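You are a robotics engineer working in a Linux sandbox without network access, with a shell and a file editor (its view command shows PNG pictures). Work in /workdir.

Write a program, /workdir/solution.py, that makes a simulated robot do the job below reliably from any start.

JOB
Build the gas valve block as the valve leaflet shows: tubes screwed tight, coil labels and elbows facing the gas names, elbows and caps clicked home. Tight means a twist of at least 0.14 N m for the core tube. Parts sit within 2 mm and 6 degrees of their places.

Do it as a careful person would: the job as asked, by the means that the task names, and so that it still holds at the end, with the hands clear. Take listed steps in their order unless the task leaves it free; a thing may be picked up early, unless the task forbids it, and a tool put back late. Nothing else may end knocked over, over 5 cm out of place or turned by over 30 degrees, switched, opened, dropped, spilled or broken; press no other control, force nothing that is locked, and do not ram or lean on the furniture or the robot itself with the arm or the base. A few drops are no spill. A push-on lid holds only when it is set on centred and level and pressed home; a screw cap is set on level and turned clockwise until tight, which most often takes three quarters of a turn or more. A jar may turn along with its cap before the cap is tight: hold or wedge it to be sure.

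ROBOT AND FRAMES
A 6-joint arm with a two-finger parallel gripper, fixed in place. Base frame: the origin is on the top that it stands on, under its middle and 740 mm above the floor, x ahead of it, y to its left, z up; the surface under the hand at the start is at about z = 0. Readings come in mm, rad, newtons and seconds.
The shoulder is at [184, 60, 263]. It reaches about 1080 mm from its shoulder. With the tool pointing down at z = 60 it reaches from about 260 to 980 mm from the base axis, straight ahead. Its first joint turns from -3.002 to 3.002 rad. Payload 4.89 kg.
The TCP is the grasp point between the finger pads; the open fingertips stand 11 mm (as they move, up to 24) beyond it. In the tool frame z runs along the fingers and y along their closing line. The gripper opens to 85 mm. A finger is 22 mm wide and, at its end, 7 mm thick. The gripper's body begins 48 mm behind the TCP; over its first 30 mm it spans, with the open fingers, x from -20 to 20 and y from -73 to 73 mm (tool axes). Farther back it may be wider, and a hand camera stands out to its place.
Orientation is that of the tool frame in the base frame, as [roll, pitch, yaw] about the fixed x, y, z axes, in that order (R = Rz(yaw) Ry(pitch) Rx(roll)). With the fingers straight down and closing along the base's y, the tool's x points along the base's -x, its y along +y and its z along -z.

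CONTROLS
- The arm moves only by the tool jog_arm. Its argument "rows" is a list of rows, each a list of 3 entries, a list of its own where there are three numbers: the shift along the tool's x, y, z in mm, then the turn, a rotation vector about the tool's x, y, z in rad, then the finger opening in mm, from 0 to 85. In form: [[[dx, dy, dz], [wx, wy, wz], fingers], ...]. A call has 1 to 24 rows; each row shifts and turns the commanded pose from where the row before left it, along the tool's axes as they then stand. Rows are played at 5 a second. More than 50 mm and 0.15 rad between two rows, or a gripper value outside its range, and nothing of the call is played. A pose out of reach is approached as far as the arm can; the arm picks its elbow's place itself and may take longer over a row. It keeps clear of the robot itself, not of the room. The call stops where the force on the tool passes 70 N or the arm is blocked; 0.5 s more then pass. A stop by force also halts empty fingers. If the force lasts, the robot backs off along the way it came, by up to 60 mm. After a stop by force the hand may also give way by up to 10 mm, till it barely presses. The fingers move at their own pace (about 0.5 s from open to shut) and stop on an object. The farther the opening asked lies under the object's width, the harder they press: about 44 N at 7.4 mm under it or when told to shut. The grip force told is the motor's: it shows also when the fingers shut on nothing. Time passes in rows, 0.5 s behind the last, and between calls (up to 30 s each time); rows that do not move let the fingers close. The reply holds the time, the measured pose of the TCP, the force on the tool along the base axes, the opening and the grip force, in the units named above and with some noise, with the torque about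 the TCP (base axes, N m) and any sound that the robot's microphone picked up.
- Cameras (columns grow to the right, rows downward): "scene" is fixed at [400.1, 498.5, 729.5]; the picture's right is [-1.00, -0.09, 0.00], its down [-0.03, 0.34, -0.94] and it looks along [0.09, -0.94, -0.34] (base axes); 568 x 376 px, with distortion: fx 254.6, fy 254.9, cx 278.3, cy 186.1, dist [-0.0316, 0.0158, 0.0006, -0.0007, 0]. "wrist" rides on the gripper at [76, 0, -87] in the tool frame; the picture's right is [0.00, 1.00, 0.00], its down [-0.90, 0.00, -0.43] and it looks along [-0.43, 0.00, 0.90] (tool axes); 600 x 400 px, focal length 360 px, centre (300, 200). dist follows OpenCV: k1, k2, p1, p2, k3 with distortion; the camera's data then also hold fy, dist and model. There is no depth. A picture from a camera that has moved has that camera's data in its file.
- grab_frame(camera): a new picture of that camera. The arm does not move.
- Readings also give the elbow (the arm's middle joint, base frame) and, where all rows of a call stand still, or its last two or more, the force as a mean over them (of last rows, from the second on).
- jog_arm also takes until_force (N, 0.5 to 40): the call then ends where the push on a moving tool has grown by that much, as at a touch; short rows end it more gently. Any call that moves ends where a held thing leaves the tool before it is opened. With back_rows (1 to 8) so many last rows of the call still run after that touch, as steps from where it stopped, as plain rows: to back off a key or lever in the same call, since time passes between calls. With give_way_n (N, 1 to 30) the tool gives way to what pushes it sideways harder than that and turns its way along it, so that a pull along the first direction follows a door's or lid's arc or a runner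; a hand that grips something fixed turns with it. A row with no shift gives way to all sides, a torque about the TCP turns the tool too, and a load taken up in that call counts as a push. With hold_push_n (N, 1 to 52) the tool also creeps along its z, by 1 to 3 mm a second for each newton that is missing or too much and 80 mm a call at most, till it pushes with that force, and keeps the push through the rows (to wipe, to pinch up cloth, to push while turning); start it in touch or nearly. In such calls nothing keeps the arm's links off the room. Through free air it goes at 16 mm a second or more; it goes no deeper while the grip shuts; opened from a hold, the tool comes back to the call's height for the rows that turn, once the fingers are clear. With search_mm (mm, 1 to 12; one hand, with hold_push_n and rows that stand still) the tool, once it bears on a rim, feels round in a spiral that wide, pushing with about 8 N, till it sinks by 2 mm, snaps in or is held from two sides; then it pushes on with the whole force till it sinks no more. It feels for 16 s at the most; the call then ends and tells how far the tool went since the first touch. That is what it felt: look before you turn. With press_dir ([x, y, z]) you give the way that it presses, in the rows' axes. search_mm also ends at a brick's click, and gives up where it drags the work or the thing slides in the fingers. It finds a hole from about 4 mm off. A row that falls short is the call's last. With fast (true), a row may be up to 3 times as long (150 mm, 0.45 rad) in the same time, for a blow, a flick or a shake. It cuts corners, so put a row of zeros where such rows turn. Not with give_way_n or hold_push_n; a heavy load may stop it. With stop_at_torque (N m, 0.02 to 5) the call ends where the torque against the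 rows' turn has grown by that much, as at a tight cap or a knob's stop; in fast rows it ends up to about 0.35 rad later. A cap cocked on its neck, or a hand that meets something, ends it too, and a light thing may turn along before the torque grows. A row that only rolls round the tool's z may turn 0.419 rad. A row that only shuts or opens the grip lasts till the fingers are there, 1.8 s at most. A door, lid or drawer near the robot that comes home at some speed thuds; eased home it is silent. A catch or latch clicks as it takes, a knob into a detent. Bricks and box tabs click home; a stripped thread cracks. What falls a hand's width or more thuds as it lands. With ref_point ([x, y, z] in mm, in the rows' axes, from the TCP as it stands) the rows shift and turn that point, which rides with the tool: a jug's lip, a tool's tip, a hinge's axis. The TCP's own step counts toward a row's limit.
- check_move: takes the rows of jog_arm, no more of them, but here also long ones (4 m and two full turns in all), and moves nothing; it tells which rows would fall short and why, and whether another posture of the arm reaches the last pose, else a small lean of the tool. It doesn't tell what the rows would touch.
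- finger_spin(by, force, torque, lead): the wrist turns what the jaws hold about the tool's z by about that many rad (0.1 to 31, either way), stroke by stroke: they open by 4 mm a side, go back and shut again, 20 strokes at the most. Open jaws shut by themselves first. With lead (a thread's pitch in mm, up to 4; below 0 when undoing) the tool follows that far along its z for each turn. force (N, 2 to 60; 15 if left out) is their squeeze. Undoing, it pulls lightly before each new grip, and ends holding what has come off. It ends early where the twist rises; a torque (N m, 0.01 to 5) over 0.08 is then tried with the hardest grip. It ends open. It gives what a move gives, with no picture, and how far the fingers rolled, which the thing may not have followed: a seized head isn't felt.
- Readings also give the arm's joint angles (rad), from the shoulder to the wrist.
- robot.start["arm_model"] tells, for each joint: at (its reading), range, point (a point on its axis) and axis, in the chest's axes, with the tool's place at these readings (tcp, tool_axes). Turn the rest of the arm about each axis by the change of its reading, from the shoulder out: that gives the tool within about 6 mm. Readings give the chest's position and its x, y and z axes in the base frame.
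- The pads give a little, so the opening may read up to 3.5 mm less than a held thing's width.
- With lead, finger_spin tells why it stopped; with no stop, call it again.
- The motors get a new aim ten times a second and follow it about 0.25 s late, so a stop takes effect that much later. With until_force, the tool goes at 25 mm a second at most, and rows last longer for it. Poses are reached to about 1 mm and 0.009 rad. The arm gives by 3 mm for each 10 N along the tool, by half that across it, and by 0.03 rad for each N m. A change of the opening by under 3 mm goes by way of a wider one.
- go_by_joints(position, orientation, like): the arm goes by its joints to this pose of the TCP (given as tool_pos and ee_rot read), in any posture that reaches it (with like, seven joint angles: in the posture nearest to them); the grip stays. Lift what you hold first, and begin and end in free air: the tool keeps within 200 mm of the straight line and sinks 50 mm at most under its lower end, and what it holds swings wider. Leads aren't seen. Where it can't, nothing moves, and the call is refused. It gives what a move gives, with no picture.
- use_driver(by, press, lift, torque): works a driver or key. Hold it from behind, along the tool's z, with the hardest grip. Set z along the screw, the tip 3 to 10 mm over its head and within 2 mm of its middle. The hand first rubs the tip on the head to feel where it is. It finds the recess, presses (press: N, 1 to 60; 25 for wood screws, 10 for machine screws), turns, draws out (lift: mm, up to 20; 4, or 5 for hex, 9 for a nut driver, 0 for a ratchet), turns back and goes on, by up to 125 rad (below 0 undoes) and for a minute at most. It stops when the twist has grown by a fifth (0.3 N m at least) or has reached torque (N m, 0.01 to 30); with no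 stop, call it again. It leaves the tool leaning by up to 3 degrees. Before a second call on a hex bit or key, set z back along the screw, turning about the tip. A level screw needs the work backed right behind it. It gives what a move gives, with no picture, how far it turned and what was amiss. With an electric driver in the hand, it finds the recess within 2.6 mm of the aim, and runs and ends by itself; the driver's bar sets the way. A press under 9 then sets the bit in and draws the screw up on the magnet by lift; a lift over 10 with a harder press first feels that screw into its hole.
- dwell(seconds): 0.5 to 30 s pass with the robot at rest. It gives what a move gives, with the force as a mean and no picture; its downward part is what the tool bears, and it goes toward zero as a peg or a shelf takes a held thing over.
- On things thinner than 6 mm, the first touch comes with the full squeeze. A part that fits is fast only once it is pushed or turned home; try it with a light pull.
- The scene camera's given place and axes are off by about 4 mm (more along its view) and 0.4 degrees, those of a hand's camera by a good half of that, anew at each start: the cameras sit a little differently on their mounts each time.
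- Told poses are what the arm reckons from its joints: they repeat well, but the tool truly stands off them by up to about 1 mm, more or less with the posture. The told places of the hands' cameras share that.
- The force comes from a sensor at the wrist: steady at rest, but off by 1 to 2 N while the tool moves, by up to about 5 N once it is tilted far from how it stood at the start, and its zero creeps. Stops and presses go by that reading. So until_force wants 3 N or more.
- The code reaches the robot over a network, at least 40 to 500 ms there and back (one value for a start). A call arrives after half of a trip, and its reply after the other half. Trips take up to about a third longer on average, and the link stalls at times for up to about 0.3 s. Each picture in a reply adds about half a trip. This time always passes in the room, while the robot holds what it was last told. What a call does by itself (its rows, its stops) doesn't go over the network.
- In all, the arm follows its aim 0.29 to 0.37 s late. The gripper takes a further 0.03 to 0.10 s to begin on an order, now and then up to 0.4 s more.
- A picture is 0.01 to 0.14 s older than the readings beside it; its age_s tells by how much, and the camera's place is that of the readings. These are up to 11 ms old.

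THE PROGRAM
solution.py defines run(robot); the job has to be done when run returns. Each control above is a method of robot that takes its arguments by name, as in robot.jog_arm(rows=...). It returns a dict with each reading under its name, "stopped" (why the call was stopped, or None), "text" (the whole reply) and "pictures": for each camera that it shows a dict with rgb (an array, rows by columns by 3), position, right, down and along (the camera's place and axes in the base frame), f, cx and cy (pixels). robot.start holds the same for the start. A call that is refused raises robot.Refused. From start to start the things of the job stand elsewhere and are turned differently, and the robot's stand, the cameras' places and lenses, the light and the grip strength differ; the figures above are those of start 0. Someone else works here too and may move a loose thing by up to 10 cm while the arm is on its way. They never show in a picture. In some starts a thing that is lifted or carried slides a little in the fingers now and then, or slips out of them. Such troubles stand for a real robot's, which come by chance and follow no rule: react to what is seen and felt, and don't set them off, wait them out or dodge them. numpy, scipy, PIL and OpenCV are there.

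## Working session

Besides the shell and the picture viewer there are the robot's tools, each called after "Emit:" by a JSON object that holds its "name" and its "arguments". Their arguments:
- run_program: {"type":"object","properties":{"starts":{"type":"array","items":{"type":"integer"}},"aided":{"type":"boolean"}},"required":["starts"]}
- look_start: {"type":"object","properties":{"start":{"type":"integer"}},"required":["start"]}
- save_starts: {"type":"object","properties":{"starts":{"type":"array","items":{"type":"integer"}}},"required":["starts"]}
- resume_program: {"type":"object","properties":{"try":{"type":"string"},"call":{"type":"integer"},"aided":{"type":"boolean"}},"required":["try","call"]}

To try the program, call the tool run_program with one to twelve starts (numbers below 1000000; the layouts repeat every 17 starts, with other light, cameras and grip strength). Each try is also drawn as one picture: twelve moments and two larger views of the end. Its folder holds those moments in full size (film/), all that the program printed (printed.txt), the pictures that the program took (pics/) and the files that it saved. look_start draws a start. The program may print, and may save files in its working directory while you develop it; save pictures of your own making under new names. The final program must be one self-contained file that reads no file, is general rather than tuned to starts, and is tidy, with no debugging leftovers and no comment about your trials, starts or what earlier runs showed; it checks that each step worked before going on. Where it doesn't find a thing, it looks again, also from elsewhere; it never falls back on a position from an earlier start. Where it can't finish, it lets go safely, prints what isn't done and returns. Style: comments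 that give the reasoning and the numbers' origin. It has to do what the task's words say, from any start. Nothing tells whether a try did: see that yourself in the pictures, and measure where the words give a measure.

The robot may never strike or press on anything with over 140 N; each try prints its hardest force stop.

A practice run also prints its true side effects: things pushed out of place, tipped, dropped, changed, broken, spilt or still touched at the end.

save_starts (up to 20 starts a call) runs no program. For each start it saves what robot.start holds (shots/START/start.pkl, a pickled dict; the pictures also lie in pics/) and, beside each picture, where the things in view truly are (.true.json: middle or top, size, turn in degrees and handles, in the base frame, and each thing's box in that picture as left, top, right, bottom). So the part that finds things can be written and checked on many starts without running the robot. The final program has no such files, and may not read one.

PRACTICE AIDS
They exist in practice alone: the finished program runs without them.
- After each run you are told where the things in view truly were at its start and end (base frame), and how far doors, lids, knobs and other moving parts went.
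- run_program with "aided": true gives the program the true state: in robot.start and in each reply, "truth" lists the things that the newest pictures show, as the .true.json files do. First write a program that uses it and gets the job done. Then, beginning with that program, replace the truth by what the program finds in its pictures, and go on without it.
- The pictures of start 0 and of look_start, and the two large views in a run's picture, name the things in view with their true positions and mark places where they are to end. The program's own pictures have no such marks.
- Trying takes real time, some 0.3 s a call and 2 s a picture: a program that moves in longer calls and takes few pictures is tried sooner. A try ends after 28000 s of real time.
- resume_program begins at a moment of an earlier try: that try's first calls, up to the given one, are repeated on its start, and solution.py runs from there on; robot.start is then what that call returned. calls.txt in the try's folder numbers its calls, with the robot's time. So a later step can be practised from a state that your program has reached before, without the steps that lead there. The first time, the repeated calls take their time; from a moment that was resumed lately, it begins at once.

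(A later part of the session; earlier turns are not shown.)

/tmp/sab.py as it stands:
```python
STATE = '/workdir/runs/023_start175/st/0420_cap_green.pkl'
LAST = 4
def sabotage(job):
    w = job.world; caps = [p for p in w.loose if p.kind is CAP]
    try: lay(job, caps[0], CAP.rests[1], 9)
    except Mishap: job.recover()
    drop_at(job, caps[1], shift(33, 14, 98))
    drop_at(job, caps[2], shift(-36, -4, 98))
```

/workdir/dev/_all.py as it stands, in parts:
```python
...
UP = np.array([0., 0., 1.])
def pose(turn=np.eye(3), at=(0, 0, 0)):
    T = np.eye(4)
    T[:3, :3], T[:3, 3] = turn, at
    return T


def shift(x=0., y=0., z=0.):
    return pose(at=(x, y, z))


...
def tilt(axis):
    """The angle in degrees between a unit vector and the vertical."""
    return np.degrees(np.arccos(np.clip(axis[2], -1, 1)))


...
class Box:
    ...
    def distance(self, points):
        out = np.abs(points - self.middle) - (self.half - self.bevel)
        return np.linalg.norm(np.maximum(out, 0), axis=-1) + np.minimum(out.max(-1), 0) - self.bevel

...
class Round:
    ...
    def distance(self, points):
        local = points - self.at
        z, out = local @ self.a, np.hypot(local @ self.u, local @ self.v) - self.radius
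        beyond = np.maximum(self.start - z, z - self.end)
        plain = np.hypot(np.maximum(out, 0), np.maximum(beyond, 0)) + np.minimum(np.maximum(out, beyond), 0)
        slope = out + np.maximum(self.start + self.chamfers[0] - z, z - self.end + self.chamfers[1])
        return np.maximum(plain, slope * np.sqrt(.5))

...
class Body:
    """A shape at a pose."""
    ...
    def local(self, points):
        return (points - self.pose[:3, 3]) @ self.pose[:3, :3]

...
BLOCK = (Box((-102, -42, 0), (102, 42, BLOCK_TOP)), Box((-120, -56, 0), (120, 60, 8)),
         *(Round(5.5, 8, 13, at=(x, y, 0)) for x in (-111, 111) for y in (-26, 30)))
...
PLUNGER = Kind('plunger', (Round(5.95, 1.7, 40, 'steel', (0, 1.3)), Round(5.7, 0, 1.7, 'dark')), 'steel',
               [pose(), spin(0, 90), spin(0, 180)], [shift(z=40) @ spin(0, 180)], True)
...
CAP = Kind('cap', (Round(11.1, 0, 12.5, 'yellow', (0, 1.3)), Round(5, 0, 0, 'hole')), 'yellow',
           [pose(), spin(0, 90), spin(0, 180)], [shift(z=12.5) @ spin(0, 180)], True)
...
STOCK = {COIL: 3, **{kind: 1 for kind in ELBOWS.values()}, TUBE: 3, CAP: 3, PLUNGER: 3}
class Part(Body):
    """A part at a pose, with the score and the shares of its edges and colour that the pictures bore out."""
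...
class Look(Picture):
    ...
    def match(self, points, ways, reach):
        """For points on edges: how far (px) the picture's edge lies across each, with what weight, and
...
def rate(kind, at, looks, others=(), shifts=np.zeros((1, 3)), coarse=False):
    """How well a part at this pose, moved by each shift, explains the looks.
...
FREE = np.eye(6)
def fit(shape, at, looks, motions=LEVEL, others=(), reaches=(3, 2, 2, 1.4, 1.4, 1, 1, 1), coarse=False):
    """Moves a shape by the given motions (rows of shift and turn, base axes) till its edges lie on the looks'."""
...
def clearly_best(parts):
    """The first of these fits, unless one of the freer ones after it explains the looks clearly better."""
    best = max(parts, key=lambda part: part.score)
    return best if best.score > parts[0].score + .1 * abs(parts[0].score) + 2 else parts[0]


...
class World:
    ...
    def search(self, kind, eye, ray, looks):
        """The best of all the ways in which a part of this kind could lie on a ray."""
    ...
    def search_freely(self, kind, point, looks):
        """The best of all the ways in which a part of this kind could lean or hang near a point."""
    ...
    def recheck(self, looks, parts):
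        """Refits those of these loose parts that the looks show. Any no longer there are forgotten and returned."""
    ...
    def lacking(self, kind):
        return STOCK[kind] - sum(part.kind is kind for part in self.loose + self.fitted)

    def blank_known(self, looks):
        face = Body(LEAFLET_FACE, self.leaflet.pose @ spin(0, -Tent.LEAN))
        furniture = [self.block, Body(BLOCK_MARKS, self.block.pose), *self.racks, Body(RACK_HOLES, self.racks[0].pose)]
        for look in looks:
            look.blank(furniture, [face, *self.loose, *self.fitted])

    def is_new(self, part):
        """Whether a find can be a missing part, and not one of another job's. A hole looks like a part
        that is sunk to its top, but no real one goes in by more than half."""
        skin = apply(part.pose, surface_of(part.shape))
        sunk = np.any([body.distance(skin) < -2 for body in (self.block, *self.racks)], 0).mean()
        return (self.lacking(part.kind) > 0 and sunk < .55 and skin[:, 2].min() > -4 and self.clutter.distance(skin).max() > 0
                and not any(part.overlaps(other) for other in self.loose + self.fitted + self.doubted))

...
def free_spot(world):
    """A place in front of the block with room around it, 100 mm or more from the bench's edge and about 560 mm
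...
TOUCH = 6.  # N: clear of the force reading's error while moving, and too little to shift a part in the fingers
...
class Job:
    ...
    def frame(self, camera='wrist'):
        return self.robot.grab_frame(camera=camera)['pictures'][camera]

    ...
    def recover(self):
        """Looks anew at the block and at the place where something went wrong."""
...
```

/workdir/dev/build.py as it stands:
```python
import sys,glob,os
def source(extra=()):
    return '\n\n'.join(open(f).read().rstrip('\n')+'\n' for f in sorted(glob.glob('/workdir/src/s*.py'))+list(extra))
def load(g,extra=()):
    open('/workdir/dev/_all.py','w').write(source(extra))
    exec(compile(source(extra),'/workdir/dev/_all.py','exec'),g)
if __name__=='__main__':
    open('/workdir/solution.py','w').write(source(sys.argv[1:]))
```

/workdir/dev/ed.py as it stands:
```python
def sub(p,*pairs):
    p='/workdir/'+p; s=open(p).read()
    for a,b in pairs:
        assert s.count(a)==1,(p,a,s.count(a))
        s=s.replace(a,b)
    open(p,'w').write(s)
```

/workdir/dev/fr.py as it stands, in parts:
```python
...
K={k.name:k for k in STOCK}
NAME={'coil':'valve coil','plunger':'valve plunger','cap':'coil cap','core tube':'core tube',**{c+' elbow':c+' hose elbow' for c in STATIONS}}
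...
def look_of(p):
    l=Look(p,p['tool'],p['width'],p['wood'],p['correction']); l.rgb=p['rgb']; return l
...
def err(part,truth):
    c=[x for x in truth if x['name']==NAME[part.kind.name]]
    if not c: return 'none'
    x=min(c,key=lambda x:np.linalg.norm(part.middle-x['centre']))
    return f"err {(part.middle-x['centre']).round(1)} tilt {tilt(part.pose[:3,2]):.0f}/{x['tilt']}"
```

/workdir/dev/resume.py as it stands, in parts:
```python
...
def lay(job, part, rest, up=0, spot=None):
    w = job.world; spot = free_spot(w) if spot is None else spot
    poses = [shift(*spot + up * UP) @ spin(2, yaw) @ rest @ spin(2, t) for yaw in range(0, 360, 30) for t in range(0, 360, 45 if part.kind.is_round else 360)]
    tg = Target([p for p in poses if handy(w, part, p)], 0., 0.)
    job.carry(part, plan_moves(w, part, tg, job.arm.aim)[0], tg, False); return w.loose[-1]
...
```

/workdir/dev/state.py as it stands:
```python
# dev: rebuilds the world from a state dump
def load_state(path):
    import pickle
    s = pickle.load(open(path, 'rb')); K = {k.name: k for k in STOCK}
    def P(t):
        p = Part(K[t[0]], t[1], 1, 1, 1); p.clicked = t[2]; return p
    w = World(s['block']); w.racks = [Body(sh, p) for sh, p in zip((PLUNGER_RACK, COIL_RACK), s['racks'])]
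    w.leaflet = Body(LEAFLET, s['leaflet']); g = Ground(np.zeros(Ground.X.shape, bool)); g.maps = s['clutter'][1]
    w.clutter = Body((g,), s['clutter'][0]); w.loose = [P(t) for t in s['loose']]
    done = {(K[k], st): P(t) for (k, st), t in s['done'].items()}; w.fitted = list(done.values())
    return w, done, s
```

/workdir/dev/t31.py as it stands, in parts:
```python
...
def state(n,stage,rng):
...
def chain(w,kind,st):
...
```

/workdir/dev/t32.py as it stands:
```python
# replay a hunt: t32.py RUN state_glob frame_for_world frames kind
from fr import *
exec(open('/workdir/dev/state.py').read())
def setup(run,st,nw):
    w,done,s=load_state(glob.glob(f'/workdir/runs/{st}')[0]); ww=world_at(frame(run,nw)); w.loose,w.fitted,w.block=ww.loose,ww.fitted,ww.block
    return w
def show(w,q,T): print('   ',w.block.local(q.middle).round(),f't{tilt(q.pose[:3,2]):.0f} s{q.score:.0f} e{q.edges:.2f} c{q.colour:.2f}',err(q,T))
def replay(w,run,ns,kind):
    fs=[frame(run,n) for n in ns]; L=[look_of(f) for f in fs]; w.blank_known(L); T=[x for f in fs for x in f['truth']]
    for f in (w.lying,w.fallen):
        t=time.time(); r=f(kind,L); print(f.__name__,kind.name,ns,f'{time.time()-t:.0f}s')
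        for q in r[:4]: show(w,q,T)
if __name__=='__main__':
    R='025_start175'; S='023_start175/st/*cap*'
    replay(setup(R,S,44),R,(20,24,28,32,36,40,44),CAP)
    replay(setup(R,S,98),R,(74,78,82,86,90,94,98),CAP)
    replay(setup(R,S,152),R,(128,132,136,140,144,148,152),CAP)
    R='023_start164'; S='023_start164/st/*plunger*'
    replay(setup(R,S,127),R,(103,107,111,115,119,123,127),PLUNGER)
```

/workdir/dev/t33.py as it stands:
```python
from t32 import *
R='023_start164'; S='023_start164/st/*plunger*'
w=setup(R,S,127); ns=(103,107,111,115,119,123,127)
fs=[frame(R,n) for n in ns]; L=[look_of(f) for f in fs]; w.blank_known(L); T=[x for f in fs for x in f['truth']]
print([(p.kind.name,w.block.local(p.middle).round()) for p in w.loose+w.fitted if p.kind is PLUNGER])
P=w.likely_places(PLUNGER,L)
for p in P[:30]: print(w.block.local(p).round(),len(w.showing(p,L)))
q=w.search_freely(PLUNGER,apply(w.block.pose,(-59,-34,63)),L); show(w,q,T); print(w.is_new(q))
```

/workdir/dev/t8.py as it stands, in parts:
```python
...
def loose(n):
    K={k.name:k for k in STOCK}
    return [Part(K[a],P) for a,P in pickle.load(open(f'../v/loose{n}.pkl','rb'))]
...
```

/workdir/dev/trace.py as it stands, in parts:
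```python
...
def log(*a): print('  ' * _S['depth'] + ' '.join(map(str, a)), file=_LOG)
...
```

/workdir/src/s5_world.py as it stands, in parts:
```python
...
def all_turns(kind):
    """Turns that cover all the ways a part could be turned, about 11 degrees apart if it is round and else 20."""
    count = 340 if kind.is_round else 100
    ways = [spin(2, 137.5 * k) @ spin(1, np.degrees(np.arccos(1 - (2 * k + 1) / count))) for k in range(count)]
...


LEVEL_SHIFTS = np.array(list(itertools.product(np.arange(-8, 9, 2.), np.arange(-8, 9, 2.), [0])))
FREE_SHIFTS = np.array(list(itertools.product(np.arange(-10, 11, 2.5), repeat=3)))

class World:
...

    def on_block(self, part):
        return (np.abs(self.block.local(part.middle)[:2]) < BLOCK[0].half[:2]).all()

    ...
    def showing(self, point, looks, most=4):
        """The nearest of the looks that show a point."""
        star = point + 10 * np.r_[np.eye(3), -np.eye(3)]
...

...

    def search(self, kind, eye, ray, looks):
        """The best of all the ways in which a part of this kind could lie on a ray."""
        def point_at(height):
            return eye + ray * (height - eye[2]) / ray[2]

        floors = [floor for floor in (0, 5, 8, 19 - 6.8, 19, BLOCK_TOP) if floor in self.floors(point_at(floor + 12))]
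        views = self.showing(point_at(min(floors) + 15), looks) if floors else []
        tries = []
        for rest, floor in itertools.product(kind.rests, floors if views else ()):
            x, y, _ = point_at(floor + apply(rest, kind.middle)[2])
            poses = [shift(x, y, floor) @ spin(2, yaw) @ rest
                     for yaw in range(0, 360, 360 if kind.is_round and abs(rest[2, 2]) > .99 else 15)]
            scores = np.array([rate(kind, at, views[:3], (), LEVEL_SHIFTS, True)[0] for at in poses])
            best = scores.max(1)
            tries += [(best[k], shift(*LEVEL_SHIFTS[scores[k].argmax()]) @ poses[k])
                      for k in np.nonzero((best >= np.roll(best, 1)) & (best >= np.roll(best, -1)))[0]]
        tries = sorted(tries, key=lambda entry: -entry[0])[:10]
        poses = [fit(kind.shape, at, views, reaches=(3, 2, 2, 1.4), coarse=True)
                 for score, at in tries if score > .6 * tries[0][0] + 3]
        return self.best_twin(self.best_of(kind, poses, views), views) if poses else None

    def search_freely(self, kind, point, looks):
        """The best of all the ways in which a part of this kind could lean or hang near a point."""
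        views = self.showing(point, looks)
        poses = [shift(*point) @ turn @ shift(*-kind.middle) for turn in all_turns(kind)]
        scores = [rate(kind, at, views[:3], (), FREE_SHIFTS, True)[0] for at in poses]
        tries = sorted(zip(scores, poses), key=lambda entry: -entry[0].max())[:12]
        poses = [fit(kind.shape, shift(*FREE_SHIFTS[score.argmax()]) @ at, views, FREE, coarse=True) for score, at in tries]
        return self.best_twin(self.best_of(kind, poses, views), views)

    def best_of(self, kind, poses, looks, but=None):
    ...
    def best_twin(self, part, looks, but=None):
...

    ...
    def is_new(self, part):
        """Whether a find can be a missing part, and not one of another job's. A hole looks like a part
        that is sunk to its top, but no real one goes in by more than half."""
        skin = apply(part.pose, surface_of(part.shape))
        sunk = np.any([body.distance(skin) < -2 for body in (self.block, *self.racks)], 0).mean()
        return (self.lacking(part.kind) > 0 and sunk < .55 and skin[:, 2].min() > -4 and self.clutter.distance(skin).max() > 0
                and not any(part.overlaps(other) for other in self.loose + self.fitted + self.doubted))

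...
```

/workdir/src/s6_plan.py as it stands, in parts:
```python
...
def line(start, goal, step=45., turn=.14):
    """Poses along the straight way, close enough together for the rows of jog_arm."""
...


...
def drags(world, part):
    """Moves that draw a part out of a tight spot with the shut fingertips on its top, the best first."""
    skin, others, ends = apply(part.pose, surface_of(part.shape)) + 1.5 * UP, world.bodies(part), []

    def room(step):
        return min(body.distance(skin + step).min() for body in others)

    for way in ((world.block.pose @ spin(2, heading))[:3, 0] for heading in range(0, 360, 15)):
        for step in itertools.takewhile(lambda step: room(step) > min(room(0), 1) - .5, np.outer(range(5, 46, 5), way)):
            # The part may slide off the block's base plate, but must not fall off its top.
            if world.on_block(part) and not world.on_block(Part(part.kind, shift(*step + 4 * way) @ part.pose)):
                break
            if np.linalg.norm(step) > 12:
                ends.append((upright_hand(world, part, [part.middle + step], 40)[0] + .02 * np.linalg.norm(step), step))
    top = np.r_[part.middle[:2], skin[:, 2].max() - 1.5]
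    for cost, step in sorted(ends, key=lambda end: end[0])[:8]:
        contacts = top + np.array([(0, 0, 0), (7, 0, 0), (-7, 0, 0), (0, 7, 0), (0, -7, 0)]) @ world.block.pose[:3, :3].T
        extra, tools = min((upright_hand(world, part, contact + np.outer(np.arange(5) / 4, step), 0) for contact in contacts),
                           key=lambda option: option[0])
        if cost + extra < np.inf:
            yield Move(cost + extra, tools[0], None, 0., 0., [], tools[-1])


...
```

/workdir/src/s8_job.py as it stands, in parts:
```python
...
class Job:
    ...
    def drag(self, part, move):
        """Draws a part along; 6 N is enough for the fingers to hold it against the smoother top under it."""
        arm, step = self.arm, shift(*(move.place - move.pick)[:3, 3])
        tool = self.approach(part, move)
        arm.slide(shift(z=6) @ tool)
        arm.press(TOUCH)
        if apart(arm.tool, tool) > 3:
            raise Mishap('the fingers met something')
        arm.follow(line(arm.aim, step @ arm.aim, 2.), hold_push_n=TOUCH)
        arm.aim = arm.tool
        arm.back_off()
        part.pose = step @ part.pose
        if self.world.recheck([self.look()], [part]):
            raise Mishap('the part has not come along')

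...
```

```bash
cd /workdir/dev; export OMP_NUM_THREADS=1; cat >> t33.py <<'E'
t=time.time()
q=w.search_freely(PLUNGER,P[0],L); show(w,q,T); print(w.is_new(q), time.time()-t)
q=w.search_freely(PLUNGER,q.middle,L); show(w,q,T); print(w.is_new(q))
for s in (3.,3.5):
    g=w.search_freely.__globals__; g['FREE_SHIFTS']=np.array(list(itertools.product(np.arange(-4,5)*s, repeat=3)))
    t=time.time(); q=w.search_freely(PLUNGER,P[0],L); show(w,q,T); print(s,w.is_new(q),time.time()-t)
E
python t33.py | tail -8; cat t31.py
```

```text
    [-47. -28.  47.] t51 s16 e0.14 c0.99 err [  4.5 -11.2 -15.5] tilt 51/0
True 1.0269527435302734
    [-49. -25.  41.] t55 s17 e0.28 c0.98 err [  8.   -9.3 -21.7] tilt 55/0
True
    [-48. -26.  43.] t55 s19 e0.27 c0.99 err [  7.   -9.7 -19.7] tilt 55/0
3.0 True 1.129091501235962
    [-48. -25.  42.] t56 s18 e0.26 c0.99 err [  7.5  -9.6 -20.8] tilt 56/0
3.5 True 1.1223950386047363
from t10 import *
import collections
# random drops: can the planner get the part home?
def state(n,stage,rng):
    w=world_of(n); k=rng.integers(3); steps=[s for st in STAGES[:stage] for s in st]+STAGES[stage][:k]
    for kind,st in steps:
        w.loose.remove(next(p for p in w.loose if p.kind is kind))
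        w.fitted.append(Part(kind,seat_for(w,kind,st).poses[0]@shift(z=-3*(kind is TUBE))))
    kind,st=STAGES[stage][k]
    src=next(p for p in w.loose if p.kind is kind); w.loose.remove(src)
    rest=[p for p in w.loose if p.kind is kind]
    return w,kind,st,src,rest
def drop(w,kind,st,src,rng):
    seat=seat_for(w,kind,st).poses[0][:3,3]
    for _ in range(500):
        u=rng.choice([0,rng.random(),1],p=[.3,.55,.15])
        p=src.middle*(1-u)+seat*u+rng.normal(0,25,3); p[2]=0
        r=rng.integers(len(kind.rests)); at=shift(p[0],p[1],max(w.floors(p)[:1+0] if 0 else [h for h in w.floors(p) if h!=19-6.8][-1:]))@spin(2,rng.random()*360)@kind.rests[r]
        part=Part(kind,at); pts=apply(at,surface_of(kind.shape))
        if min(b.distance(pts).min() for b in (STAND,*w.bodies()))>-.3:
            if kind.is_round and abs(at[2,2])<.5 and rng.random()<.6:   # rolls till it meets something
                d=unit(cross(at[:3,2],UP))*rng.choice([-1,1])
                for s in range(80):
                    if min(b.distance(pts+d).min() for b in (STAND,*w.bodies()))<-.3 or at[2,3]>18: break
                    pts=pts+d; at=shift(*d)@at
                part=Part(kind,at)
            return part,r
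def chain(w,kind,st):
    now=w.block.pose@view_pose((0,0,43),300,-90,25); seat=seat_for(w,kind,st); out=[]; tried=[]
    for k in range(7):
        o=fresh_plan(plans(w,kind,seat,now),tried)
        if not o: return False,out+['NONE']
        p,m,tg=o; tried.append(m.pick); now=m.place@shift(z=-HOVER)
        if not tg:
            p.pose=shift(*(m.place-m.pick)[:3,3])@p.pose; out.append(f'drag c{m.cost:.0f} to {w.block.local(p.middle).round()}'); continue
        p.pose=m.place@m.held
        if not tg.entry:
            p.pose=min(tg.poses,key=lambda a:np.abs(a-p.pose).sum()); z=apply(p.pose,p.kind.skin)[:,2].min(); p.pose=shift(z=-z)@p.pose
            if z>3: out.append('^')
        out.append(f"{'' if p.kind is kind else 'other '}{'seat' if tg is seat else 'port' if tg.entry else 'bench'} c{m.cost:.0f} w{m.width:.0f} l{tilt(-m.pick[:3,2]):.0f}/{tilt(-m.place[:3,2]):.0f} t{tilt(p.pose[:3,2]):.0f}")
        if tg is seat: return True,out
    return False,out
if __name__=='__main__':
  stats=collections.Counter()
  for seed in (range(int(sys.argv[1]),int(sys.argv[2])) if len(sys.argv)==3 else map(int,sys.argv[1].split(','))):
    rng=np.random.default_rng(seed); n=ALL[rng.integers(len(ALL))]
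    w,kind,st,src,rest=state(n,seed%5,rng); d=drop(w,kind,st,src,rng)
    if not d: continue
    part,r=d
    for q in rest:
        w.loose.remove(q)
    w.loose.append(part); where=w.block.local(part.middle).round(); t0=time.time(); tl=tilt(part.pose[:3,2]); rad=np.hypot(*part.middle[:2])
    near=min(b.distance(apply(part.pose,surface_of(kind.shape))+[0,0,1.5]).min() for b in w.bodies(part))
    ok,out=chain(w,kind,st); stats[kind.name.split()[-1],ok]+=1
    if not ok or len(out)>3 or len(sys.argv)==2: print(seed,n,'OK  ' if ok else 'FAIL',kind.name,st,f't{tl:.0f}',where,f'r{rad:.0f} near {near:.0f}',f'{time.time()-t0:.0f}s',*out,sep=' | ',flush=True)
  print(sorted(stats.items()))
```

```bash
cd /workdir/dev; export OMP_NUM_THREADS=1; cat trace.py; cat ed.py cl.sh; grep -h INJECT ../runs/02[0-3]*/log.txt | wc -l; ls ../runs/023_start170/fr | wc -l
```

```text
# ---- dev only: tracing ----
import pickle, traceback, time, sys, os
np.set_printoptions(precision=1, suppress=True, linewidth=200, legacy='1.25')
_LOG = open('log.txt', 'w', buffering=1)
_S = {'n': 0, 'depth': 0, 'job': None, 'truth': [], 'pics': 0}
def log(*a): print('  ' * _S['depth'] + ' '.join(map(str, a)), file=_LOG)
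_NAME = {'coil': 'valve coil', 'plunger': 'valve plunger', 'cap': 'coil cap', 'core tube': 'core tube', **{c + ' elbow': c + ' hose elbow' for c in STATIONS}}
def _b(p):
    w = _S['job'].world if _S['job'] else None
    return (w.block.local(np.array(p, float)) if w else np.array(p, float)).round(1)
def _err(kind, at):
    c = [x for x in _S['truth'] or [] if x['name'] == _NAME[kind.name]]
    if not c: return ''
    m = Part(kind, at).middle
    x = min(c, key=lambda x: np.linalg.norm(m - x['centre']))
    yaw = (np.degrees(np.arctan2(at[1, 0], at[0, 0])) - x['yaw'] + 180) % 360 - 180
    return f"[err {m - x['centre']} tilt {tilt(at[:3, 2]):.0f}/{x['tilt']}" + ('' if kind.is_round else f' yaw {yaw:.0f}') + ']'
def _d(v):
    if isinstance(v, Part): return f'<{v.kind.name} {_b(v.pose[:3, 3])} t{tilt(v.pose[:3, 2]):.0f}>'
    if isinstance(v, Kind): return v.name
    if isinstance(v, Move): return f'<move c{v.cost:.1f} w{v.width:.0f} o{v.opening:.0f} lean {tilt(-v.pick[:3, 2]):.0f}/{tilt(-v.place[:3, 2]):.0f}>'
    if isinstance(v, Target): return f'<target {_b(v.poses[0][:3, 3])}>'
    if isinstance(v, np.ndarray): return str(_b(v[:3, 3])) if v.shape == (4, 4) else str(v)
    if isinstance(v, (list, tuple)): return f'[{len(v)}]' if len(v) > 3 or any(not np.isscalar(u) for u in v) else str(v)
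    if isinstance(v, (Look, Picture)): return 'look'
    if isinstance(v, float): return f'{v:.1f}'
    return str(v)[:40]
class _Proxy:
    def __init__(s, robot): s._r = robot; s.start = robot.start; s.Refused = robot.Refused
    def __getattr__(s, name):
        f = getattr(s._r, name)
        def call(**kw):
            _S['n'] += 1
            try: r = f(**kw)
            except s.Refused as e:
                log(f"#{_S['n']} {name} REFUSED {e}"); raise
            if name == 'grab_frame':
                _S['truth'] = r.get('truth'); job = _S['job']
                p = dict(r['pictures'][kw['camera']]); p.update(tool=job.arm.tool, width=job.arm.width, truth=r.get('truth'), n=_S['n'],
                    held=job.arm.held and (job.arm.held.kind.name, job.arm.held.pose), wood=job.wood, correction=job.correction,
                    block=job.world and job.world.block.pose,
                    parts=job.world and [(q.kind.name, q.pose, q in job.world.fitted) for q in job.world.loose + job.world.fitted])
                os.makedirs('fr', exist_ok=True); pickle.dump(p, open(f"fr/{_S['n']:04d}.pkl", 'wb'))
                log(f"#{_S['n']} grab {kw['camera']}")
            elif name == 'check_move':
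                if 'would fall short' in r: log(f"#{_S['n']} check SHORT", r['text'][:150])
            else:
                o = {k: v for k, v in kw.items() if k != 'rows'}
                log(f"#{_S['n']} t{r['t']:.0f} {name[:3]} {len(kw.get('rows', []))} {o or ''} -> {_b(r['tool_pos'])} F{np.array(r['force'])} w{r['width']}", str(r['stopped'] or '').split(';')[0].replace('the force on the tool changed by as much as was asked', 'FORCE'), r.get('heard') or '')
            return r
        return call
def _trace(cls, name):
    f = getattr(cls, name)
    def g(self, *a, **k):
        log(f'> {name}', *map(_d, a), *[f'{n}={_d(v)}' for n, v in k.items()]); _S['depth'] += 1
        try:
            r = f(self, *a, **k)
            if r is not None and name not in ('view', 'survey'): log('=', _d(r), _err(r.kind, r.pose) if isinstance(r, Part) else '')
            return r
        except Mishap as e:
            log('! MISHAP', e); raise
        finally: _S['depth'] -= 1
    setattr(cls, name, g)
for _n, _f in list(vars(Job).items()):
    if callable(_f) and _n not in ('__init__', 'frame', 'look', 'travel', 'view'): _trace(Job, _n)
_init = Job.__init__
def _ji(s, robot): _S['job'] = s; _init(s, robot)
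Job.__init__ = _ji
_settle = World.settle
def _recheck_wrap(f):
    def g(self, looks, parts, *a, **k):
        parts = list(parts); before = [p.pose for p in parts]; seen = {}
        def st(self, kind, at, looks, but=None):
            r = _settle(self, kind, at, looks, but); seen.setdefault(id(but), r); return r
        World.settle = st
        try: r = f(self, looks, parts, *a, **k)
        finally: World.settle = _settle
        for p, b in zip(parts, before):
            q = seen.get(id(p))
            if q and (len(parts) < 6 or p not in self.loose): log('recheck', _d(q), f'moved {apart(b, q.pose):.1f} e{q.edges:.2f} c{q.colour:.2f}', _err(q.kind, q.pose), ('' if apart(p.pose, q.pose) < .01 else 'TWIN ' + _d(p) + _err(p.kind, p.pose)) if p in self.loose else 'GONE')
        return r
    return g
World.recheck = _recheck_wrap(World.recheck)
def _fm_wrap(f):
    def g(self, kind, looks, **k):
        t = time.process_time(); r = f(self, kind, looks, **k)
        log(f.__name__, kind.name, len(looks), f'cpu {time.process_time() - t:.0f}:', *[f'{_d(q)} e{q.edges:.2f} c{q.colour:.2f} {_err(q.kind, q.pose) if self.fitted or len(looks) != 12 else ""}' for q in r[:4]])
        return r
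    return g
World.lying, World.fallen = _fm_wrap(World.lying), _fm_wrap(World.fallen)
_confirm = Job.confirm
def _cf(self, part):
    n = len(self.world.loose); r = _confirm(self, part); q = self.world.loose[-1]
    log('CONFIRMED' if len(self.world.loose) > n else 'REJECTED', *([_d(q), f'e{q.edges:.2f} c{q.colour:.2f}', _err(q.kind, q.pose)] if len(self.world.loose) > n else []))
    return r
Job.confirm = _cf
_rate = rate
def rate(kind, at, looks, *a, **k):
    r = _rate(kind, at, looks, *a, **k)
    if any(sys._getframe(k).f_code.co_name.startswith('sight') for k in (1, 2, 3)): log('rate', kind.name, _b(at[:3, 3]), f'{r[0][0]:.0f} e{r[1][0]:.2f} c{r[2][0]:.2f}', _err(kind, at))
    return r
_matched = matched
def matched(shape, at, look, *a, **k):
    r = _matched(shape, at, look, *a, **k)
    if any(sys._getframe(k).f_code.co_name.startswith('sight') for k in (1, 2)): log('matched', f'{r:.2f}', _b(at[:3, 3]))
    return r
_fill = Job.fill
def _dump(self, *a):
    w = self.world; P = lambda q: (q.kind.name, q.pose, q.clicked)
    os.makedirs('st', exist_ok=True)
    pickle.dump(dict(block=w.block.pose, racks=[r.pose for r in w.racks], leaflet=w.leaflet.pose, clutter=(w.clutter.pose, [(np.float32(m), h) for m, h in w.clutter.shape[0].maps]),
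        loose=[P(q) for q in w.loose], done={(k.name, s): P(q) for (k, s), q in self.done.items()}, wood=self.wood, correction=self.correction, opening=self.arm.opening),
        open(f"st/{_S['n']:04d}_{a[0].name.split()[-1]}_{a[1]}.pkl", 'wb'))
    return _fill(self, *a)
Job.fill = lambda self, *a: (_dump if a[1] == 'green' else _fill)(self, *a)
_print = print
_run = run
def run(robot):
    try: _run(_Proxy(robot))
    except Exception:
        s = traceback.format_exc(); log(s); _print(s[-600:])
    import resource; _print('calls', _S['n'], 'cpu', round(time.process_time()), 'MB', resource.getrusage(0).ru_maxrss >> 10)
def sub(p,*pairs):
    p='/workdir/'+p; s=open(p).read()
    for a,b in pairs:
        assert s.count(a)==1,(p,a,s.count(a))
        s=s.replace(a,b)
    open(p,'w').write(s)
#!/bin/bash
# condensed log from the first mishap on: cl.sh RUN [from-pattern] [n]
grep -E "> (carry|drag|fill|screw|click)|MISHAP|INJECT|CONFIRMED|REJECTED|lying|fallen|GONE|TWIN|SHORT|REFUSED|hold_push" /workdir/runs/$1/log.txt | awk '{l=$0; sub(/^ +/,"",l)} l!=p{print l} {p=l}' | sed -n "/${2:-MISHAP}/,\$p" | cut -c1-${4:-200} | head -${3:-60}
24
103
```

```bash
cd /workdir/dev; export OMP_NUM_THREADS=1; cat > t34.py <<'E'
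# regression of the search for dropped parts
from t32 import *
import re
def cases(pat):
    for d in sorted(glob.glob(f'/workdir/runs/{pat}')):
        run=d.split('/')[-1]
        if not glob.glob(d+'/st/*'): continue
        lines=open(d+'/log.txt').read().split('\n'); ns=None
        for l in lines:
            if '> recover' in l: ns=[]
            m=re.search(r'#(\d+) grab wrist',l)
            if m and ns is not None: ns.append(int(m[1]))
            m=re.match(r'\s*lying (.+?) \d+ cpu',l)
            if m and ns: yield run,ns,K[m[1]]; ns=None
            if '> carry' in l: ns=None
if __name__=='__main__':
  for i,(run,ns,kind) in enumerate(cases(sys.argv[1])):
    if len(sys.argv)>2 and i not in map(int,sys.argv[2].split(',')): continue
    w=setup(run,run+'/st/*plunger*',ns[-1]); fs=[frame(run,n) for n in ns]; L=[look_of(f) for f in fs]
    w.recheck(L[:3],w.loose)
    if not w.lacking(kind): print(i,run,kind.name,'nothing lacking'); continue
    w.blank_known(L); T=[x for f in fs for x in (f['truth'] or [])]
    miss={tuple(w.block.local(np.array(x['centre'])).round(-1)):x['tilt'] for x in T if x['name']==NAME[kind.name] and all(np.linalg.norm(p.middle-x['centre'])>8 for p in w.loose+w.fitted if p.kind is kind)}
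    print(i,run,kind.name,len(ns),miss)
    for f in (w.lying,w.fallen):
        t=time.time(); r=f(kind,L); print('  ',f.__name__,f'{time.time()-t:.0f}s',*[f"{w.block.local(q.middle).round()} s{q.score:.0f} e{q.edges:.2f} {err(q,T)}" for q in r[:2]],sep=' | ',flush=True)
E
timeout 570 python t34.py '023_*' > /tmp/t34_old.txt; cat /tmp/t34_old.txt
```

```text
0 023_start164 plunger 7 {(-60.0, -30.0, 60.0): 0}
   | lying | 1s
   | fallen | 12s
1 023_start170 red elbow 7 {(-40.0, -20.0, 50.0): 90}
   | lying | 1s | [-35. -16.  51.] s90 e0.71 err [-1.1 -0.   0. ] tilt 90/90
   | fallen | 20s | [-35. -16.  51.] s93 e0.72 err [-1.1 -0.1  0.1] tilt 89/90
2 023_start171 red elbow 7 {(-30.0, -260.0, 10.0): 90}
   | lying | 0s | [ -28. -263.    8.] s100 e0.66 err [-0.1 -0.4 -0. ] tilt 90/90
   | fallen | 19s | [ -28. -263.    8.] s86 e0.65 err [-0.2 -0.4 -0.2] tilt 87/90
3 023_start171 coil 7 {(20.0, -180.0, 20.0): 180}
   | lying | 2s | [  18. -177.   17.] s185 e0.80 err [-0.   0.4  0. ] tilt 0/180
   | fallen | 40s | [  18. -177.   17.] s184 e0.80 err [ 0.1  0.3 -0.1] tilt 1/180 | [  18. -177.   17.] s168 e0.79 err [ 0.   0.5 -0.2] tilt 1/180
4 023_start172 core tube 7 {(-260.0, -170.0, 10.0): 100}
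   | lying | 0s | [-263. -167.   12.] s137 e0.69 err [ 0.9  0.3 -0. ] tilt 100/100
   | fallen | 4s | [-263. -167.   12.] s138 e0.69 err [0.9 0.4 0.4] tilt 99/100
5 023_start172 blue elbow 7 {(70.0, -10.0, 50.0): 27}
   | lying | 1s | [ 68. -11.  53.] s53 e0.73 err [1.2 1.  0.1] tilt 27/27
   | fallen | 20s | [ 68. -11.  53.] s55 e0.70 err [1.1 1.  0.3] tilt 27/27
6 023_start172 coil 7 {(110.0, 90.0, 20.0): 90}
   | lying | 1s | [112.  86.  16.] s202 e0.68 err [1.  1.8 0. ] tilt 90/90
   | fallen | 40s | [112.  86.  16.] s254 e0.72 err [ 0.8  1.5 -0.4] tilt 91/90 | [112.  87.  15.] s202 e0.68 err [ 0.8  1.3 -0.7] tilt 91/90
7 023_start173 green elbow 7 {(-40.0, 130.0, 10.0): 90}
   | lying | 1s | [-36. 128.   8.] s97 e0.71 err [-0.7 -0.2 -0. ] tilt 90/90
   | fallen | 22s | [-35. 128.   8.] s100 e0.70 err [-0.8 -0.3  0.2] tilt 91/90 | [-35. 128.   8.] s100 e0.70 err [-0.8 -0.3  0.2] tilt 91/90
8 023_start173 red elbow 7 {(-90.0, -70.0, 10.0): 88}
   | lying | 1s | [-91. -71.  12.] s71 e0.71 err [-0.3  0.2  0.6] tilt 87/88
   | fallen | 22s | [-91. -71.  12.] s71 e0.71 err [-0.3  0.2  0.6] tilt 87/88
9 023_start173 red elbow 7 {(-60.0, -100.0, 10.0): 90}
   | lying | 0s | [ -55. -103.    8.] s108 e0.75 err [-0.7  0.3 -0. ] tilt 90/90
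   | fallen | 20s | [ -55. -103.    8.] s107 e0.75 err [-0.7  0.2  0.5] tilt 91/90
10 023_start173 red elbow 7 {(110.0, -280.0, 10.0): 90}
   | lying | 0s | [ 108. -278.    8.] s102 e0.70 err [-0.7 -0.3 -0. ] tilt 90/90
   | fallen | 22s | [ 108. -278.    7.] s102 e0.70 err [-0.7 -0.4 -0.4] tilt 86/90
11 023_start174 core tube 7 {(-160.0, -120.0, 30.0): 0}
   | lying | 0s | [-166. -121.   30.] s116 e0.78 err [-1.   1.3  0. ] tilt 0/0
   | fallen | 9s | [-166. -121.   30.] s114 e0.78 err [-1.   1.3 -0. ] tilt 0/0
12 023_start174 core tube 7 {(-200.0, 40.0, 50.0): 0}
   | lying | 0s | [-201.   39.   49.] s129 e0.76 err [-1.  1.  0.] tilt 0/0
   | fallen | 3s | [-201.   39.   49.] s129 e0.75 err [-1.   1.   0.1] tilt 0/0
13 023_start174 core tube 7 {(-100.0, 130.0, 10.0): 100}
   | lying | 0s | [-97. 129.  12.] s161 e0.75 err [-1.   0.6 -0. ] tilt 100/100
   | fallen | 5s | [-97. 129.  12.] s164 e0.76 err [-0.8  0.6  0.1] tilt 98/100
14 023_start174 green elbow 7 {(-140.0, 100.0, 10.0): 90}
   | lying | 1s | [-138.  102.    8.] s84 e0.64 err [-0.8  0.4 -0. ] tilt 90/90
   | fallen | 18s | [-138.  102.    8.] s83 e0.64 err [-0.7  0.3  0.1] tilt 89/90
15 023_start174 core tube 7 {(-70.0, -140.0, 10.0): 100}
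   | lying | 0s | [ -69. -143.   12.] s124 e0.71 err [-0.7  1.2 -0. ] tilt 100/100
   | fallen | 2s | [ -69. -143.   12.] s124 e0.70 err [-0.7  1.   0.1] tilt 99/100
16 023_start174 core tube 7 {(40.0, -250.0, 10.0): 100}
   | lying | 0s | [  34. -251.   12.] s150 e0.69 err [-1.1  0.9 -0. ] tilt 100/100
   | fallen | 7s | [  34. -251.   12.] s152 e0.70 err [-1.   0.8 -0.2] tilt 99/100
17 023_start174 green elbow 7 {(50.0, -270.0, 10.0): 90}
   | lying | 0s | [  52. -267.    8.] s101 e0.75 err [-1.4  0.4 -0. ] tilt 90/90
   | fallen | 19s | [  52. -267.    8.] s97 e0.74 err [-1.4  0.4  0.1] tilt 91/90
18 023_start174 coil 7 {(270.0, 170.0, 20.0): 0}
   | lying | 2s | [273. 166.  17.] s240 e0.74 err [-1.6  0.8  0. ] tilt 0/0
   | fallen | 30s | [273. 166.  17.] s244 e0.75 err [-1.3  0.7 -0.2] tilt 2/0 | [273. 166.  17.] s243 e0.74 err [-1.3  0.6 -0.2] tilt 2/0
19 023_start175 blue elbow 7 {(-260.0, -140.0, 10.0): 37}
   | lying | 0s | [-258. -142.   10.] s86 e0.72 err [-0.7  0.5  0.8] tilt 37/37
   | fallen | 22s | [-259. -142.    8.] s89 e0.75 err [-0.8  0.6 -0.9] tilt 34/37
20 023_start176 core tube 7 {(-50.0, 120.0, 10.0): 100}
   | lying | 0s | [-51. 115.  12.] s165 e0.77 err [-1.7 -0.3 -0. ] tilt 100/100
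   | fallen | 8s | [-51. 115.  12.] s168 e0.79 err [-1.5 -0.3 -0.1] tilt 98/100
21 023_start176 green elbow 7 {(-110.0, -80.0, 10.0): 90}
   | lying | 1s | [-112.  -78.    8.] s101 e0.71 err [-0.6 -1.4 -0. ] tilt 90/90
   | fallen | 22s | [-112.  -78.    8.] s102 e0.71 err [-0.5 -1.4 -0.1] tilt 92/90
22 023_start176 green elbow 7 {(130.0, -150.0, 10.0): 90}
   | lying | 0s | [ 127. -151.    8.] s99 e0.78 err [-0.9 -0.8 -0. ] tilt 90/90
   | fallen | 23s | [ 127. -151.    8.] s98 e0.77 err [-0.8 -1.   0. ] tilt 90/90
23 023_start176 cap 7 {(130.0, 40.0, 10.0): 90}
   | lying | 0s | [135.  42.  11.] s49 e0.70 err [-0.6 -0.7  0.1] tilt 90/90
   | fallen | 2s | [135.  42.  11.] s53 e0.74 err [-0.6 -0.4  0. ] tilt 94/90
24 023_start176 cap 7 {(120.0, 80.0, 10.0): 0}
   | lying | 0s | [116.  83.   6.] s110 e0.92 err [-0.7 -0.8  0.3] tilt 0/0
   | fallen | 2s | [116.  83.   6.] s109 e0.90 err [-0.5 -0.8  0.1] tilt 5/0
```

```bash
cd /workdir/dev; export OMP_NUM_THREADS=1; cp -r ../src /tmp/src_025; python - <<'E'
from ed import sub
sub('src/s5_world.py',
("""LEVEL_SHIFTS = np.array(list(itertools.product(np.arange(-8, 9, 2.), np.arange(-8, 9, 2.), [0])))
""","""def level_shifts(reach):
    return np.array([(x, y, 0.) for x, y in itertools.product(range(-reach, reach + 1, 2), repeat=2)])


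"""),
("""    def search(self, kind, eye, ray, looks):
        \"\"\"The best of all the ways in which a part of this kind could lie on a ray.\"\"\"
""","""    def search(self, kind, eye, ray, looks, reach=8):
        \"\"\"The best of all the ways in which a part of this kind could lie on a level top, within reach (mm) of a ray.\"\"\"
"""),
("""        tries = []
        for rest, floor in""","""        tries, shifts = [], level_shifts(reach)
        for rest, floor in"""),
("views[:3], (), LEVEL_SHIFTS, True)","views[:3], (), shifts, True)"),
("shift(*LEVEL_SHIFTS[scores[k].argmax()])","shift(*shifts[scores[k].argmax()])"),
("""        \"\"\"The best of all the ways in which a part of this kind could lean or hang near a point.\"\"\"
        views = self.showing(point, looks)
        poses = [shift(*point) @ turn @ shift(*-kind.middle) for turn in all_turns(kind)]
        scores = [rate(kind, at, views[:3], (), FREE_SHIFTS, True)[0] for at in poses]
        tries = sorted(zip(scores, poses), key=lambda entry: -entry[0].max())[:12]
        poses = [fit(kind.shape, shift(*FREE_SHIFTS[score.argmax()]) @ at, views, FREE, coarse=True) for score, at in tries]
        return self.best_twin(self.best_of(kind, poses, views), views)
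""","""        \"\"\"The best of all the ways in which a part of this kind could lie, lean or hang near a point.\"\"\"
        views = self.showing(point, looks)
        shifts = FREE_SHIFTS[self.solid_distance(point + FREE_SHIFTS) > -2]
        poses = [shift(*point) @ turn @ shift(*-kind.middle) for turn in all_turns(kind)]
        scores = [rate(kind, at, views[:3], (), shifts, True)[0] for at in poses]
        tries = sorted(zip(scores, poses), key=lambda entry: -entry[0].max())[:12]
        poses = [fit(kind.shape, shift(*shifts[score.argmax()]) @ at, views, FREE, coarse=True) for score, at in tries]
        resting = self.search(kind, point, -UP, looks, 16)
        return clearly_best([resting] * bool(resting) + [self.best_twin(self.best_of(kind, poses, views), views)])
"""),
("""        sunk = np.any([body.distance(skin) < -2 for body in (self.block, *self.racks)], 0).mean()
""","""        sunk = (self.solid_distance(skin) < -2).mean()
"""),
("""    def on_block(self, part):
""","""    def solid_distance(self, points):
        return np.min([body.distance(points) for body in (self.block, *self.racks)], 0)

    def on_block(self, part):
"""),
)
E
(timeout 570 python t34.py '023_*' 0,5,8,19,23,24; python t32.py) 2>&1
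```

```text
0 023_start164 plunger 7 {(-60.0, -30.0, 60.0): 0}
   | lying | 1s
   | fallen | 16s | [-59. -33.  63.] s33 e0.66 err [-0.8  1.3 -0. ] tilt 0/0
5 023_start172 blue elbow 7 {(70.0, -10.0, 50.0): 27}
   | lying | 1s | [ 68. -11.  53.] s53 e0.73 err [1.2 1.  0.1] tilt 27/27
   | fallen | 23s | [ 68. -11.  53.] s55 e0.70 err [1.1 1.  0.3] tilt 27/27
8 023_start173 red elbow 7 {(-90.0, -70.0, 10.0): 88}
   | lying | 1s | [-91. -71.  12.] s71 e0.71 err [-0.3  0.2  0.6] tilt 87/88
   | fallen | 19s | [-91. -71.  12.] s71 e0.71 err [-0.3  0.2  0.6] tilt 87/88
19 023_start175 blue elbow 7 {(-260.0, -140.0, 10.0): 37}
   | lying | 0s | [-258. -142.   10.] s86 e0.72 err [-0.7  0.5  0.8] tilt 37/37
   | fallen | 20s | [-258. -142.   10.] s86 e0.72 err [-0.7  0.5  0.8] tilt 37/37
23 023_start176 cap 7 {(130.0, 40.0, 10.0): 90}
   | lying | 0s | [135.  42.  11.] s49 e0.70 err [-0.6 -0.7  0.1] tilt 90/90
   | fallen | 2s | [135.  42.  11.] s49 e0.70 err [-0.6 -0.7  0.1] tilt 90/90
24 023_start176 cap 7 {(120.0, 80.0, 10.0): 0}
   | lying | 0s | [116.  83.   6.] s110 e0.92 err [-0.7 -0.8  0.3] tilt 0/0
   | fallen | 3s | [116.  83.   6.] s110 e0.92 err [-0.7 -0.8  0.3] tilt 0/0
lying cap (20, 24, 28, 32, 36, 40, 44) 0s
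    [  46. -285.    6.] t180 s99 e0.93 c0.95 err [-0.6  0.7  0.3] tilt 180/180
fallen cap (20, 24, 28, 32, 36, 40, 44) 7s
    [  46. -285.    6.] t180 s99 e0.93 c0.95 err [-0.6  0.7  0.3] tilt 180/180
lying cap (74, 78, 82, 86, 90, 94, 98) 0s
    [35. 13. 49.] t0 s64 e0.94 c0.76 err [-1.2 -0.1  0.2] tilt 0/0
fallen cap (74, 78, 82, 86, 90, 94, 98) 3s
    [34. 13. 49.] t0 s70 e0.88 c0.78 err [-0.8  0.1  0.2] tilt 0/0
lying cap (128, 132, 136, 140, 144, 148, 152) 0s
    [-36.  -4.  49.] t0 s90 e0.91 c0.78 err [-0.3 -0.4  0.2] tilt 0/0
fallen cap (128, 132, 136, 140, 144, 148, 152) 4s
    [-36.  -4.  49.] t0 s89 e0.91 c0.78 err [-0.1 -0.3  0.2] tilt 0/0
    [-36.  -5.  49.] t0 s89 e0.91 c0.78 err [-0.5  0.   0.2] tilt 0/0
lying plunger (103, 107, 111, 115, 119, 123, 127) 1s
fallen plunger (103, 107, 111, 115, 119, 123, 127) 15s
    [-59. -33.  63.] t0 s33 e0.66 c0.85 err [-0.8  1.3 -0. ] tilt 0/0
```

```bash
cd /workdir/dev; python build.py trace.py state.py resume.py /tmp/sab.py
```

```text
(no output)
```

Emit:
{"name": "resume_program", "arguments": {"try": "023_start175", "call": 420, "aided": true}}

```text
start 175: the program ran to its end; ended at 1364 s after 234 calls; force stops 0; side effects: none; picture: runs/026_start175/film.png
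truly, at the start (base frame, mm): valve plunger middle [1018.0, 393.0, 20.0], turned -47.0 degrees; valve coil middle [621.0, 374.0, 17.0], turned 70.0 degrees; valve plunger middle [521.0, 249.0, 20.0], turned -176.0 degrees; valve coil middle [350.0, -95.0, 17.0], turned -130.0 degrees; valve plunger middle [546.0, 440.0, 20.0], turned 93.0 degrees; valve coil middle [492.0, 58.0, 22.0], turned 125.0 degrees; core tube middle [916.0, 277.0, 30.0], turned 132.0 degrees; coil cap middle [290.0, 97.0, 6.0], turned 4.0 degrees; green hose elbow middle [782.0, 235.0, 8.0], turned 151.0 degrees; core tube middle [838.0, 389.0, 43.0], turned -126.0 degrees; coil cap middle [578.0, -83.0, 6.0], turned -81.0 degrees; red hose elbow middle [640.0, 78.0, 8.0], turned -5.0 degrees; core tube middle [776.0, 542.0, 30.0], turned -142.0 degrees; coil cap middle [430.0, 230.0, 6.0], turned 54.0 degrees; blue hose elbow middle [711.0, 503.0, 9.0], turned -119.0 degrees; red guide post middle [352.0, -194.0, 43.0], turned -135.0 degrees
truly, at the end (base frame, mm): valve coil middle [692.0, 249.0, 72.0], turned -135.0 degrees; valve coil middle [599.0, 156.0, 72.0], turned -135.0 degrees; valve coil middle [646.0, 202.0, 72.0], turned -135.0 degrees; core tube middle [595.0, 160.0, 67.0], turned 73.0 degrees; coil cap middle [688.0, 253.0, 96.0], turned 11.0 degrees; green hose elbow middle [653.0, 288.0, 46.0], turned -135.0 degrees; coil cap middle [390.0, 387.0, 6.0], turned 111.0 degrees; red hose elbow middle [606.0, 242.0, 46.0], turned -135.0 degrees; core tube middle [642.0, 206.0, 67.0], turned -162.0 degrees; coil cap middle [611.0, 187.0, 49.0], turned -77.0 degrees; blue hose elbow middle [559.0, 195.0, 46.0], turned -136.0 degrees; gas manifold middle [629.0, 219.0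, 22.0], turned -135.0 degrees; valve leaflet middle [810.0, 33.0, 133.0], turned -136.0 degrees; coil rack middle [452.0, 55.0, 8.0], turned -134.0 degrees; plunger rack middle [838.0, 389.0, 10.0], turned -126.0 degrees
cap, red station: no such part is in reach
cap, red station: no such part is in reach
cap, red station: no such part is in reach
Stopped: the cap of the red station could not be fitted.
Not done: cap (red), cap (blue)
calls 234 cpu 82 MB 212
```

```bash
cd /workdir/dev; ./cl.sh 026_start175 "carry" 80 220; grep -n -A14 "> drag" ../runs/026_start175/log.txt | cut -c1-200 | head -70
```

```text
> carry <cap [250.2 180.1  -0. ] t0> <move c13.5 w22 o38 lean 45/45> <target [  35.4 -264.6   20.1]> False
recheck <cap [  38.4 -255.    11.1] t90> moved 1.1 e0.00 c0.26 [err [ 23.6 -10.    5.1] tilt 90/180] GONE
! MISHAP the part does not stand where it was put
lying cap 7 cpu 0: <cap [  50.7 -285.2   12.5] t180> e0.93 c0.94 [err [-0.8 -0.1  0.3] tilt 180/180]
CONFIRMED <cap [  50.5 -285.2   12.5] t180> e0.90 c0.89 [err [-0.6  0.1  0.3] tilt 180/180]
lying cap 7 cpu 0: <cap [35.3 12.5 43. ] t0> e0.90 c0.82 [err [-0.8 -0.3  0.2] tilt 0/0]
CONFIRMED <cap [35.2 12.9 43. ] t0> e0.85 c0.69 [err [-0.5 -0.5  0.2] tilt 0/0]
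lying cap 7 cpu 0: <cap [-35.2  -4.5  43. ] t0> e0.91 c0.79 [err [-0.7  0.5  0.2] tilt 0/0]
CONFIRMED <cap [-35.4  -4.3  43. ] t0> e0.83 c0.70 [err [-0.4  0.5  0.2] tilt 0/0]
> fill cap green
> drag <cap [-35.4  -4.3  43. ] t0> <move c8.0 w0 o0 lean 0/0>
#173 t1244 jog 18 {'hold_push_n': 6.0} -> [-43.9 -45.   79.1] F[ 1.1 -1.3  4.6] w0.0  
> carry <cap [-44.1 -38.3  43. ] t0> <move c13.7 w22 o30 lean 15/15> <target [-66.   20.   89.5]> True
#191 t1272 jog 3 {'hold_push_n': 10, 'search_mm': 3, 'press_dir': [-0.2570805518921551, -0.0005727344561539047, 0.9663898084179424]} -> [-63.6  18.7 118.4] F[-1.   0.1  1.6] w22.0 stopped in row 3: it sank and bears agai
> fill cap red
! MISHAP the cap of the red station could not be fitted
231:  > drag <cap [-35.4  -4.3  43. ] t0> <move c8.0 w0 o0 lean 0/0>
232-    > approach <cap [-35.4  -4.3  43. ] t0> <move c8.0 w0 o0 lean 0/0>
233-      #166 t1229 jog 24  -> [-38.2 -10.6 140.4] F[ 0.4  0.6 -0.2] w0.0  
234-      #167 t1231 jog 2  -> [-35.3 -11.7 139.9] F[-0.4  0.4  0.8] w0.0  
235-      #168 t1232 jog 3  -> [-35.1 -11.2 139.7] F[-0.3  0.1  0.3] w0.0  
236-      #169 grab wrist
237-      > sight_block [1]
238-      recheck <cap [-35.   -4.3  43. ] t0> moved 0.4 e0.90 c0.79 [err [-0.7  0.7  0.2] tilt 0/0] 
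239-      #170 t1234 jog 3  -> [-34.9 -10.9 139.7] F[-0.5  0.2  0.1] w0.0  
240-      = [-35.  -11.3  79.7] 
241-    #171 t1237 jog 3 {'until_force': 6.0} -> [-34.9 -10.9  85.7] F[-0.5  0.3  0.8] w0.0  
242-    #172 t1239 jog 7 {'until_force': 6.0} -> [-34.9 -11.1  79.3] F[0.1 0.8 1.8] w0.0 stopped in row 7: FORCE 
243-    #173 t1244 jog 18 {'hold_push_n': 6.0} -> [-43.9 -45.   79.1] F[ 1.1 -1.3  4.6] w0.0  
244-    #174 t1247 jog 4 {'until_force': 15} -> [-43.7 -45.7 136.3] F[-0.5 -0.2 -0.2] w0.0  
245-    #175 grab wrist
```

```bash
cd /workdir/dev; export OMP_NUM_THREADS=1; python - <<'E'
from ed import sub
sub('src/s6_plan.py',("np.outer(range(5, 46, 5), way)","np.outer(range(5, 61, 5), way)"))
sub('src/s8_job.py',("line(arm.aim, step @ arm.aim, 2.), hold_push_n=TOUCH","line(arm.aim, step @ arm.aim, 2.51), hold_push_n=TOUCH"))
E
sed -i 's/step @ arm.aim, 2.51)/step @ arm.aim, 2.6)/' ../src/s8_job.py
cat > t35.py <<'E'
from t32 import *
from t31 import chain
n=max(int(f[-8:-4]) for f in glob.glob('/workdir/runs/026_start175/fr/*'))
w=setup('026_start175','023_start175/st/*cap*',n)
print([(w.block.local(p.middle).round(),tilt(p.pose[:3,2]).round()) for p in w.loose])
import t31
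G=t31.__dict__
E
cat > t35.py <<'E'
from t31 import *
exec(open('/workdir/dev/state.py').read())
import pickle,glob
p=pickle.load(open(sorted(glob.glob('/workdir/runs/026_start175/fr/*'))[-1],'rb'))
w,done,s=load_state(glob.glob('/workdir/runs/023_start175/st/*cap*')[0]); K={k.name:k for k in STOCK}
w.block=Body(BLOCK,p['block']); w.loose,w.fitted=[],[]
for name,at,fitted in p['parts']: (w.fitted if fitted else w.loose).append(Part(K[name],at))
print([(w.block.local(p.middle).round(),tilt(p.pose[:3,2]).round()) for p in w.loose])
t=time.time(); print(chain(w,CAP,'red'),time.time()-t)
w.loose=[q for q in w.loose if q.pose[2,3]<30]
t=time.time(); print(chain(w,CAP,'blue'),time.time()-t)
E
python t35.py
```

```text
[(array([  50., -285.,    6.]), 180.0), (array([36., 13., 49.]), 0.0)]
(True, ['drag c9 to [ 36. -37.  49.]', 'seat c14 w22 l15/15 t0']) 9.04589581489563
(True, ['^', 'bench c12 w22 l60/30 t90', '^', 'bench c11 w22 l60/30 t0', 'seat c8 w22 l0/0 t0']) 4.49329686164856
```

```bash
cd /workdir/dev; python build.py trace.py state.py resume.py /tmp/sab.py; ls ../runs/023_start17*/st/*plunger*; cat > /tmp/sab2.py <<'E'
STATE = __import__('glob').glob('/workdir/runs/023_start175/st/*plunger*')[0]
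LAST = 0
def sabotage(job):
    w = job.world
    for k in range(2):
        p = [p for p in w.loose if p.kind is PLUNGER][0]
        p = lay(job, p, PLUNGER.rests[1])
        spot = free_spot(w)
        w.loose.remove(p); w.loose.append(p)
        try: p = lay(job, p, PLUNGER.rests[2], 0, spot)
        except Mishap as e: log('sab', e)
        if p in w.loose and p.pose[2, 2] < 0: p.pose = p.pose @ PLUNGER.overturned
        job.recover()
E
```

```text
../runs/023_start170/st/0070_plunger_green.pkl
../runs/023_start171/st/0070_plunger_green.pkl
../runs/023_start172/st/0070_plunger_green.pkl
../runs/023_start173/st/0070_plunger_green.pkl
../runs/023_start174/st/0070_plunger_green.pkl
../runs/023_start175/st/0070_plunger_green.pkl
../runs/023_start176/st/0070_plunger_green.pkl
```

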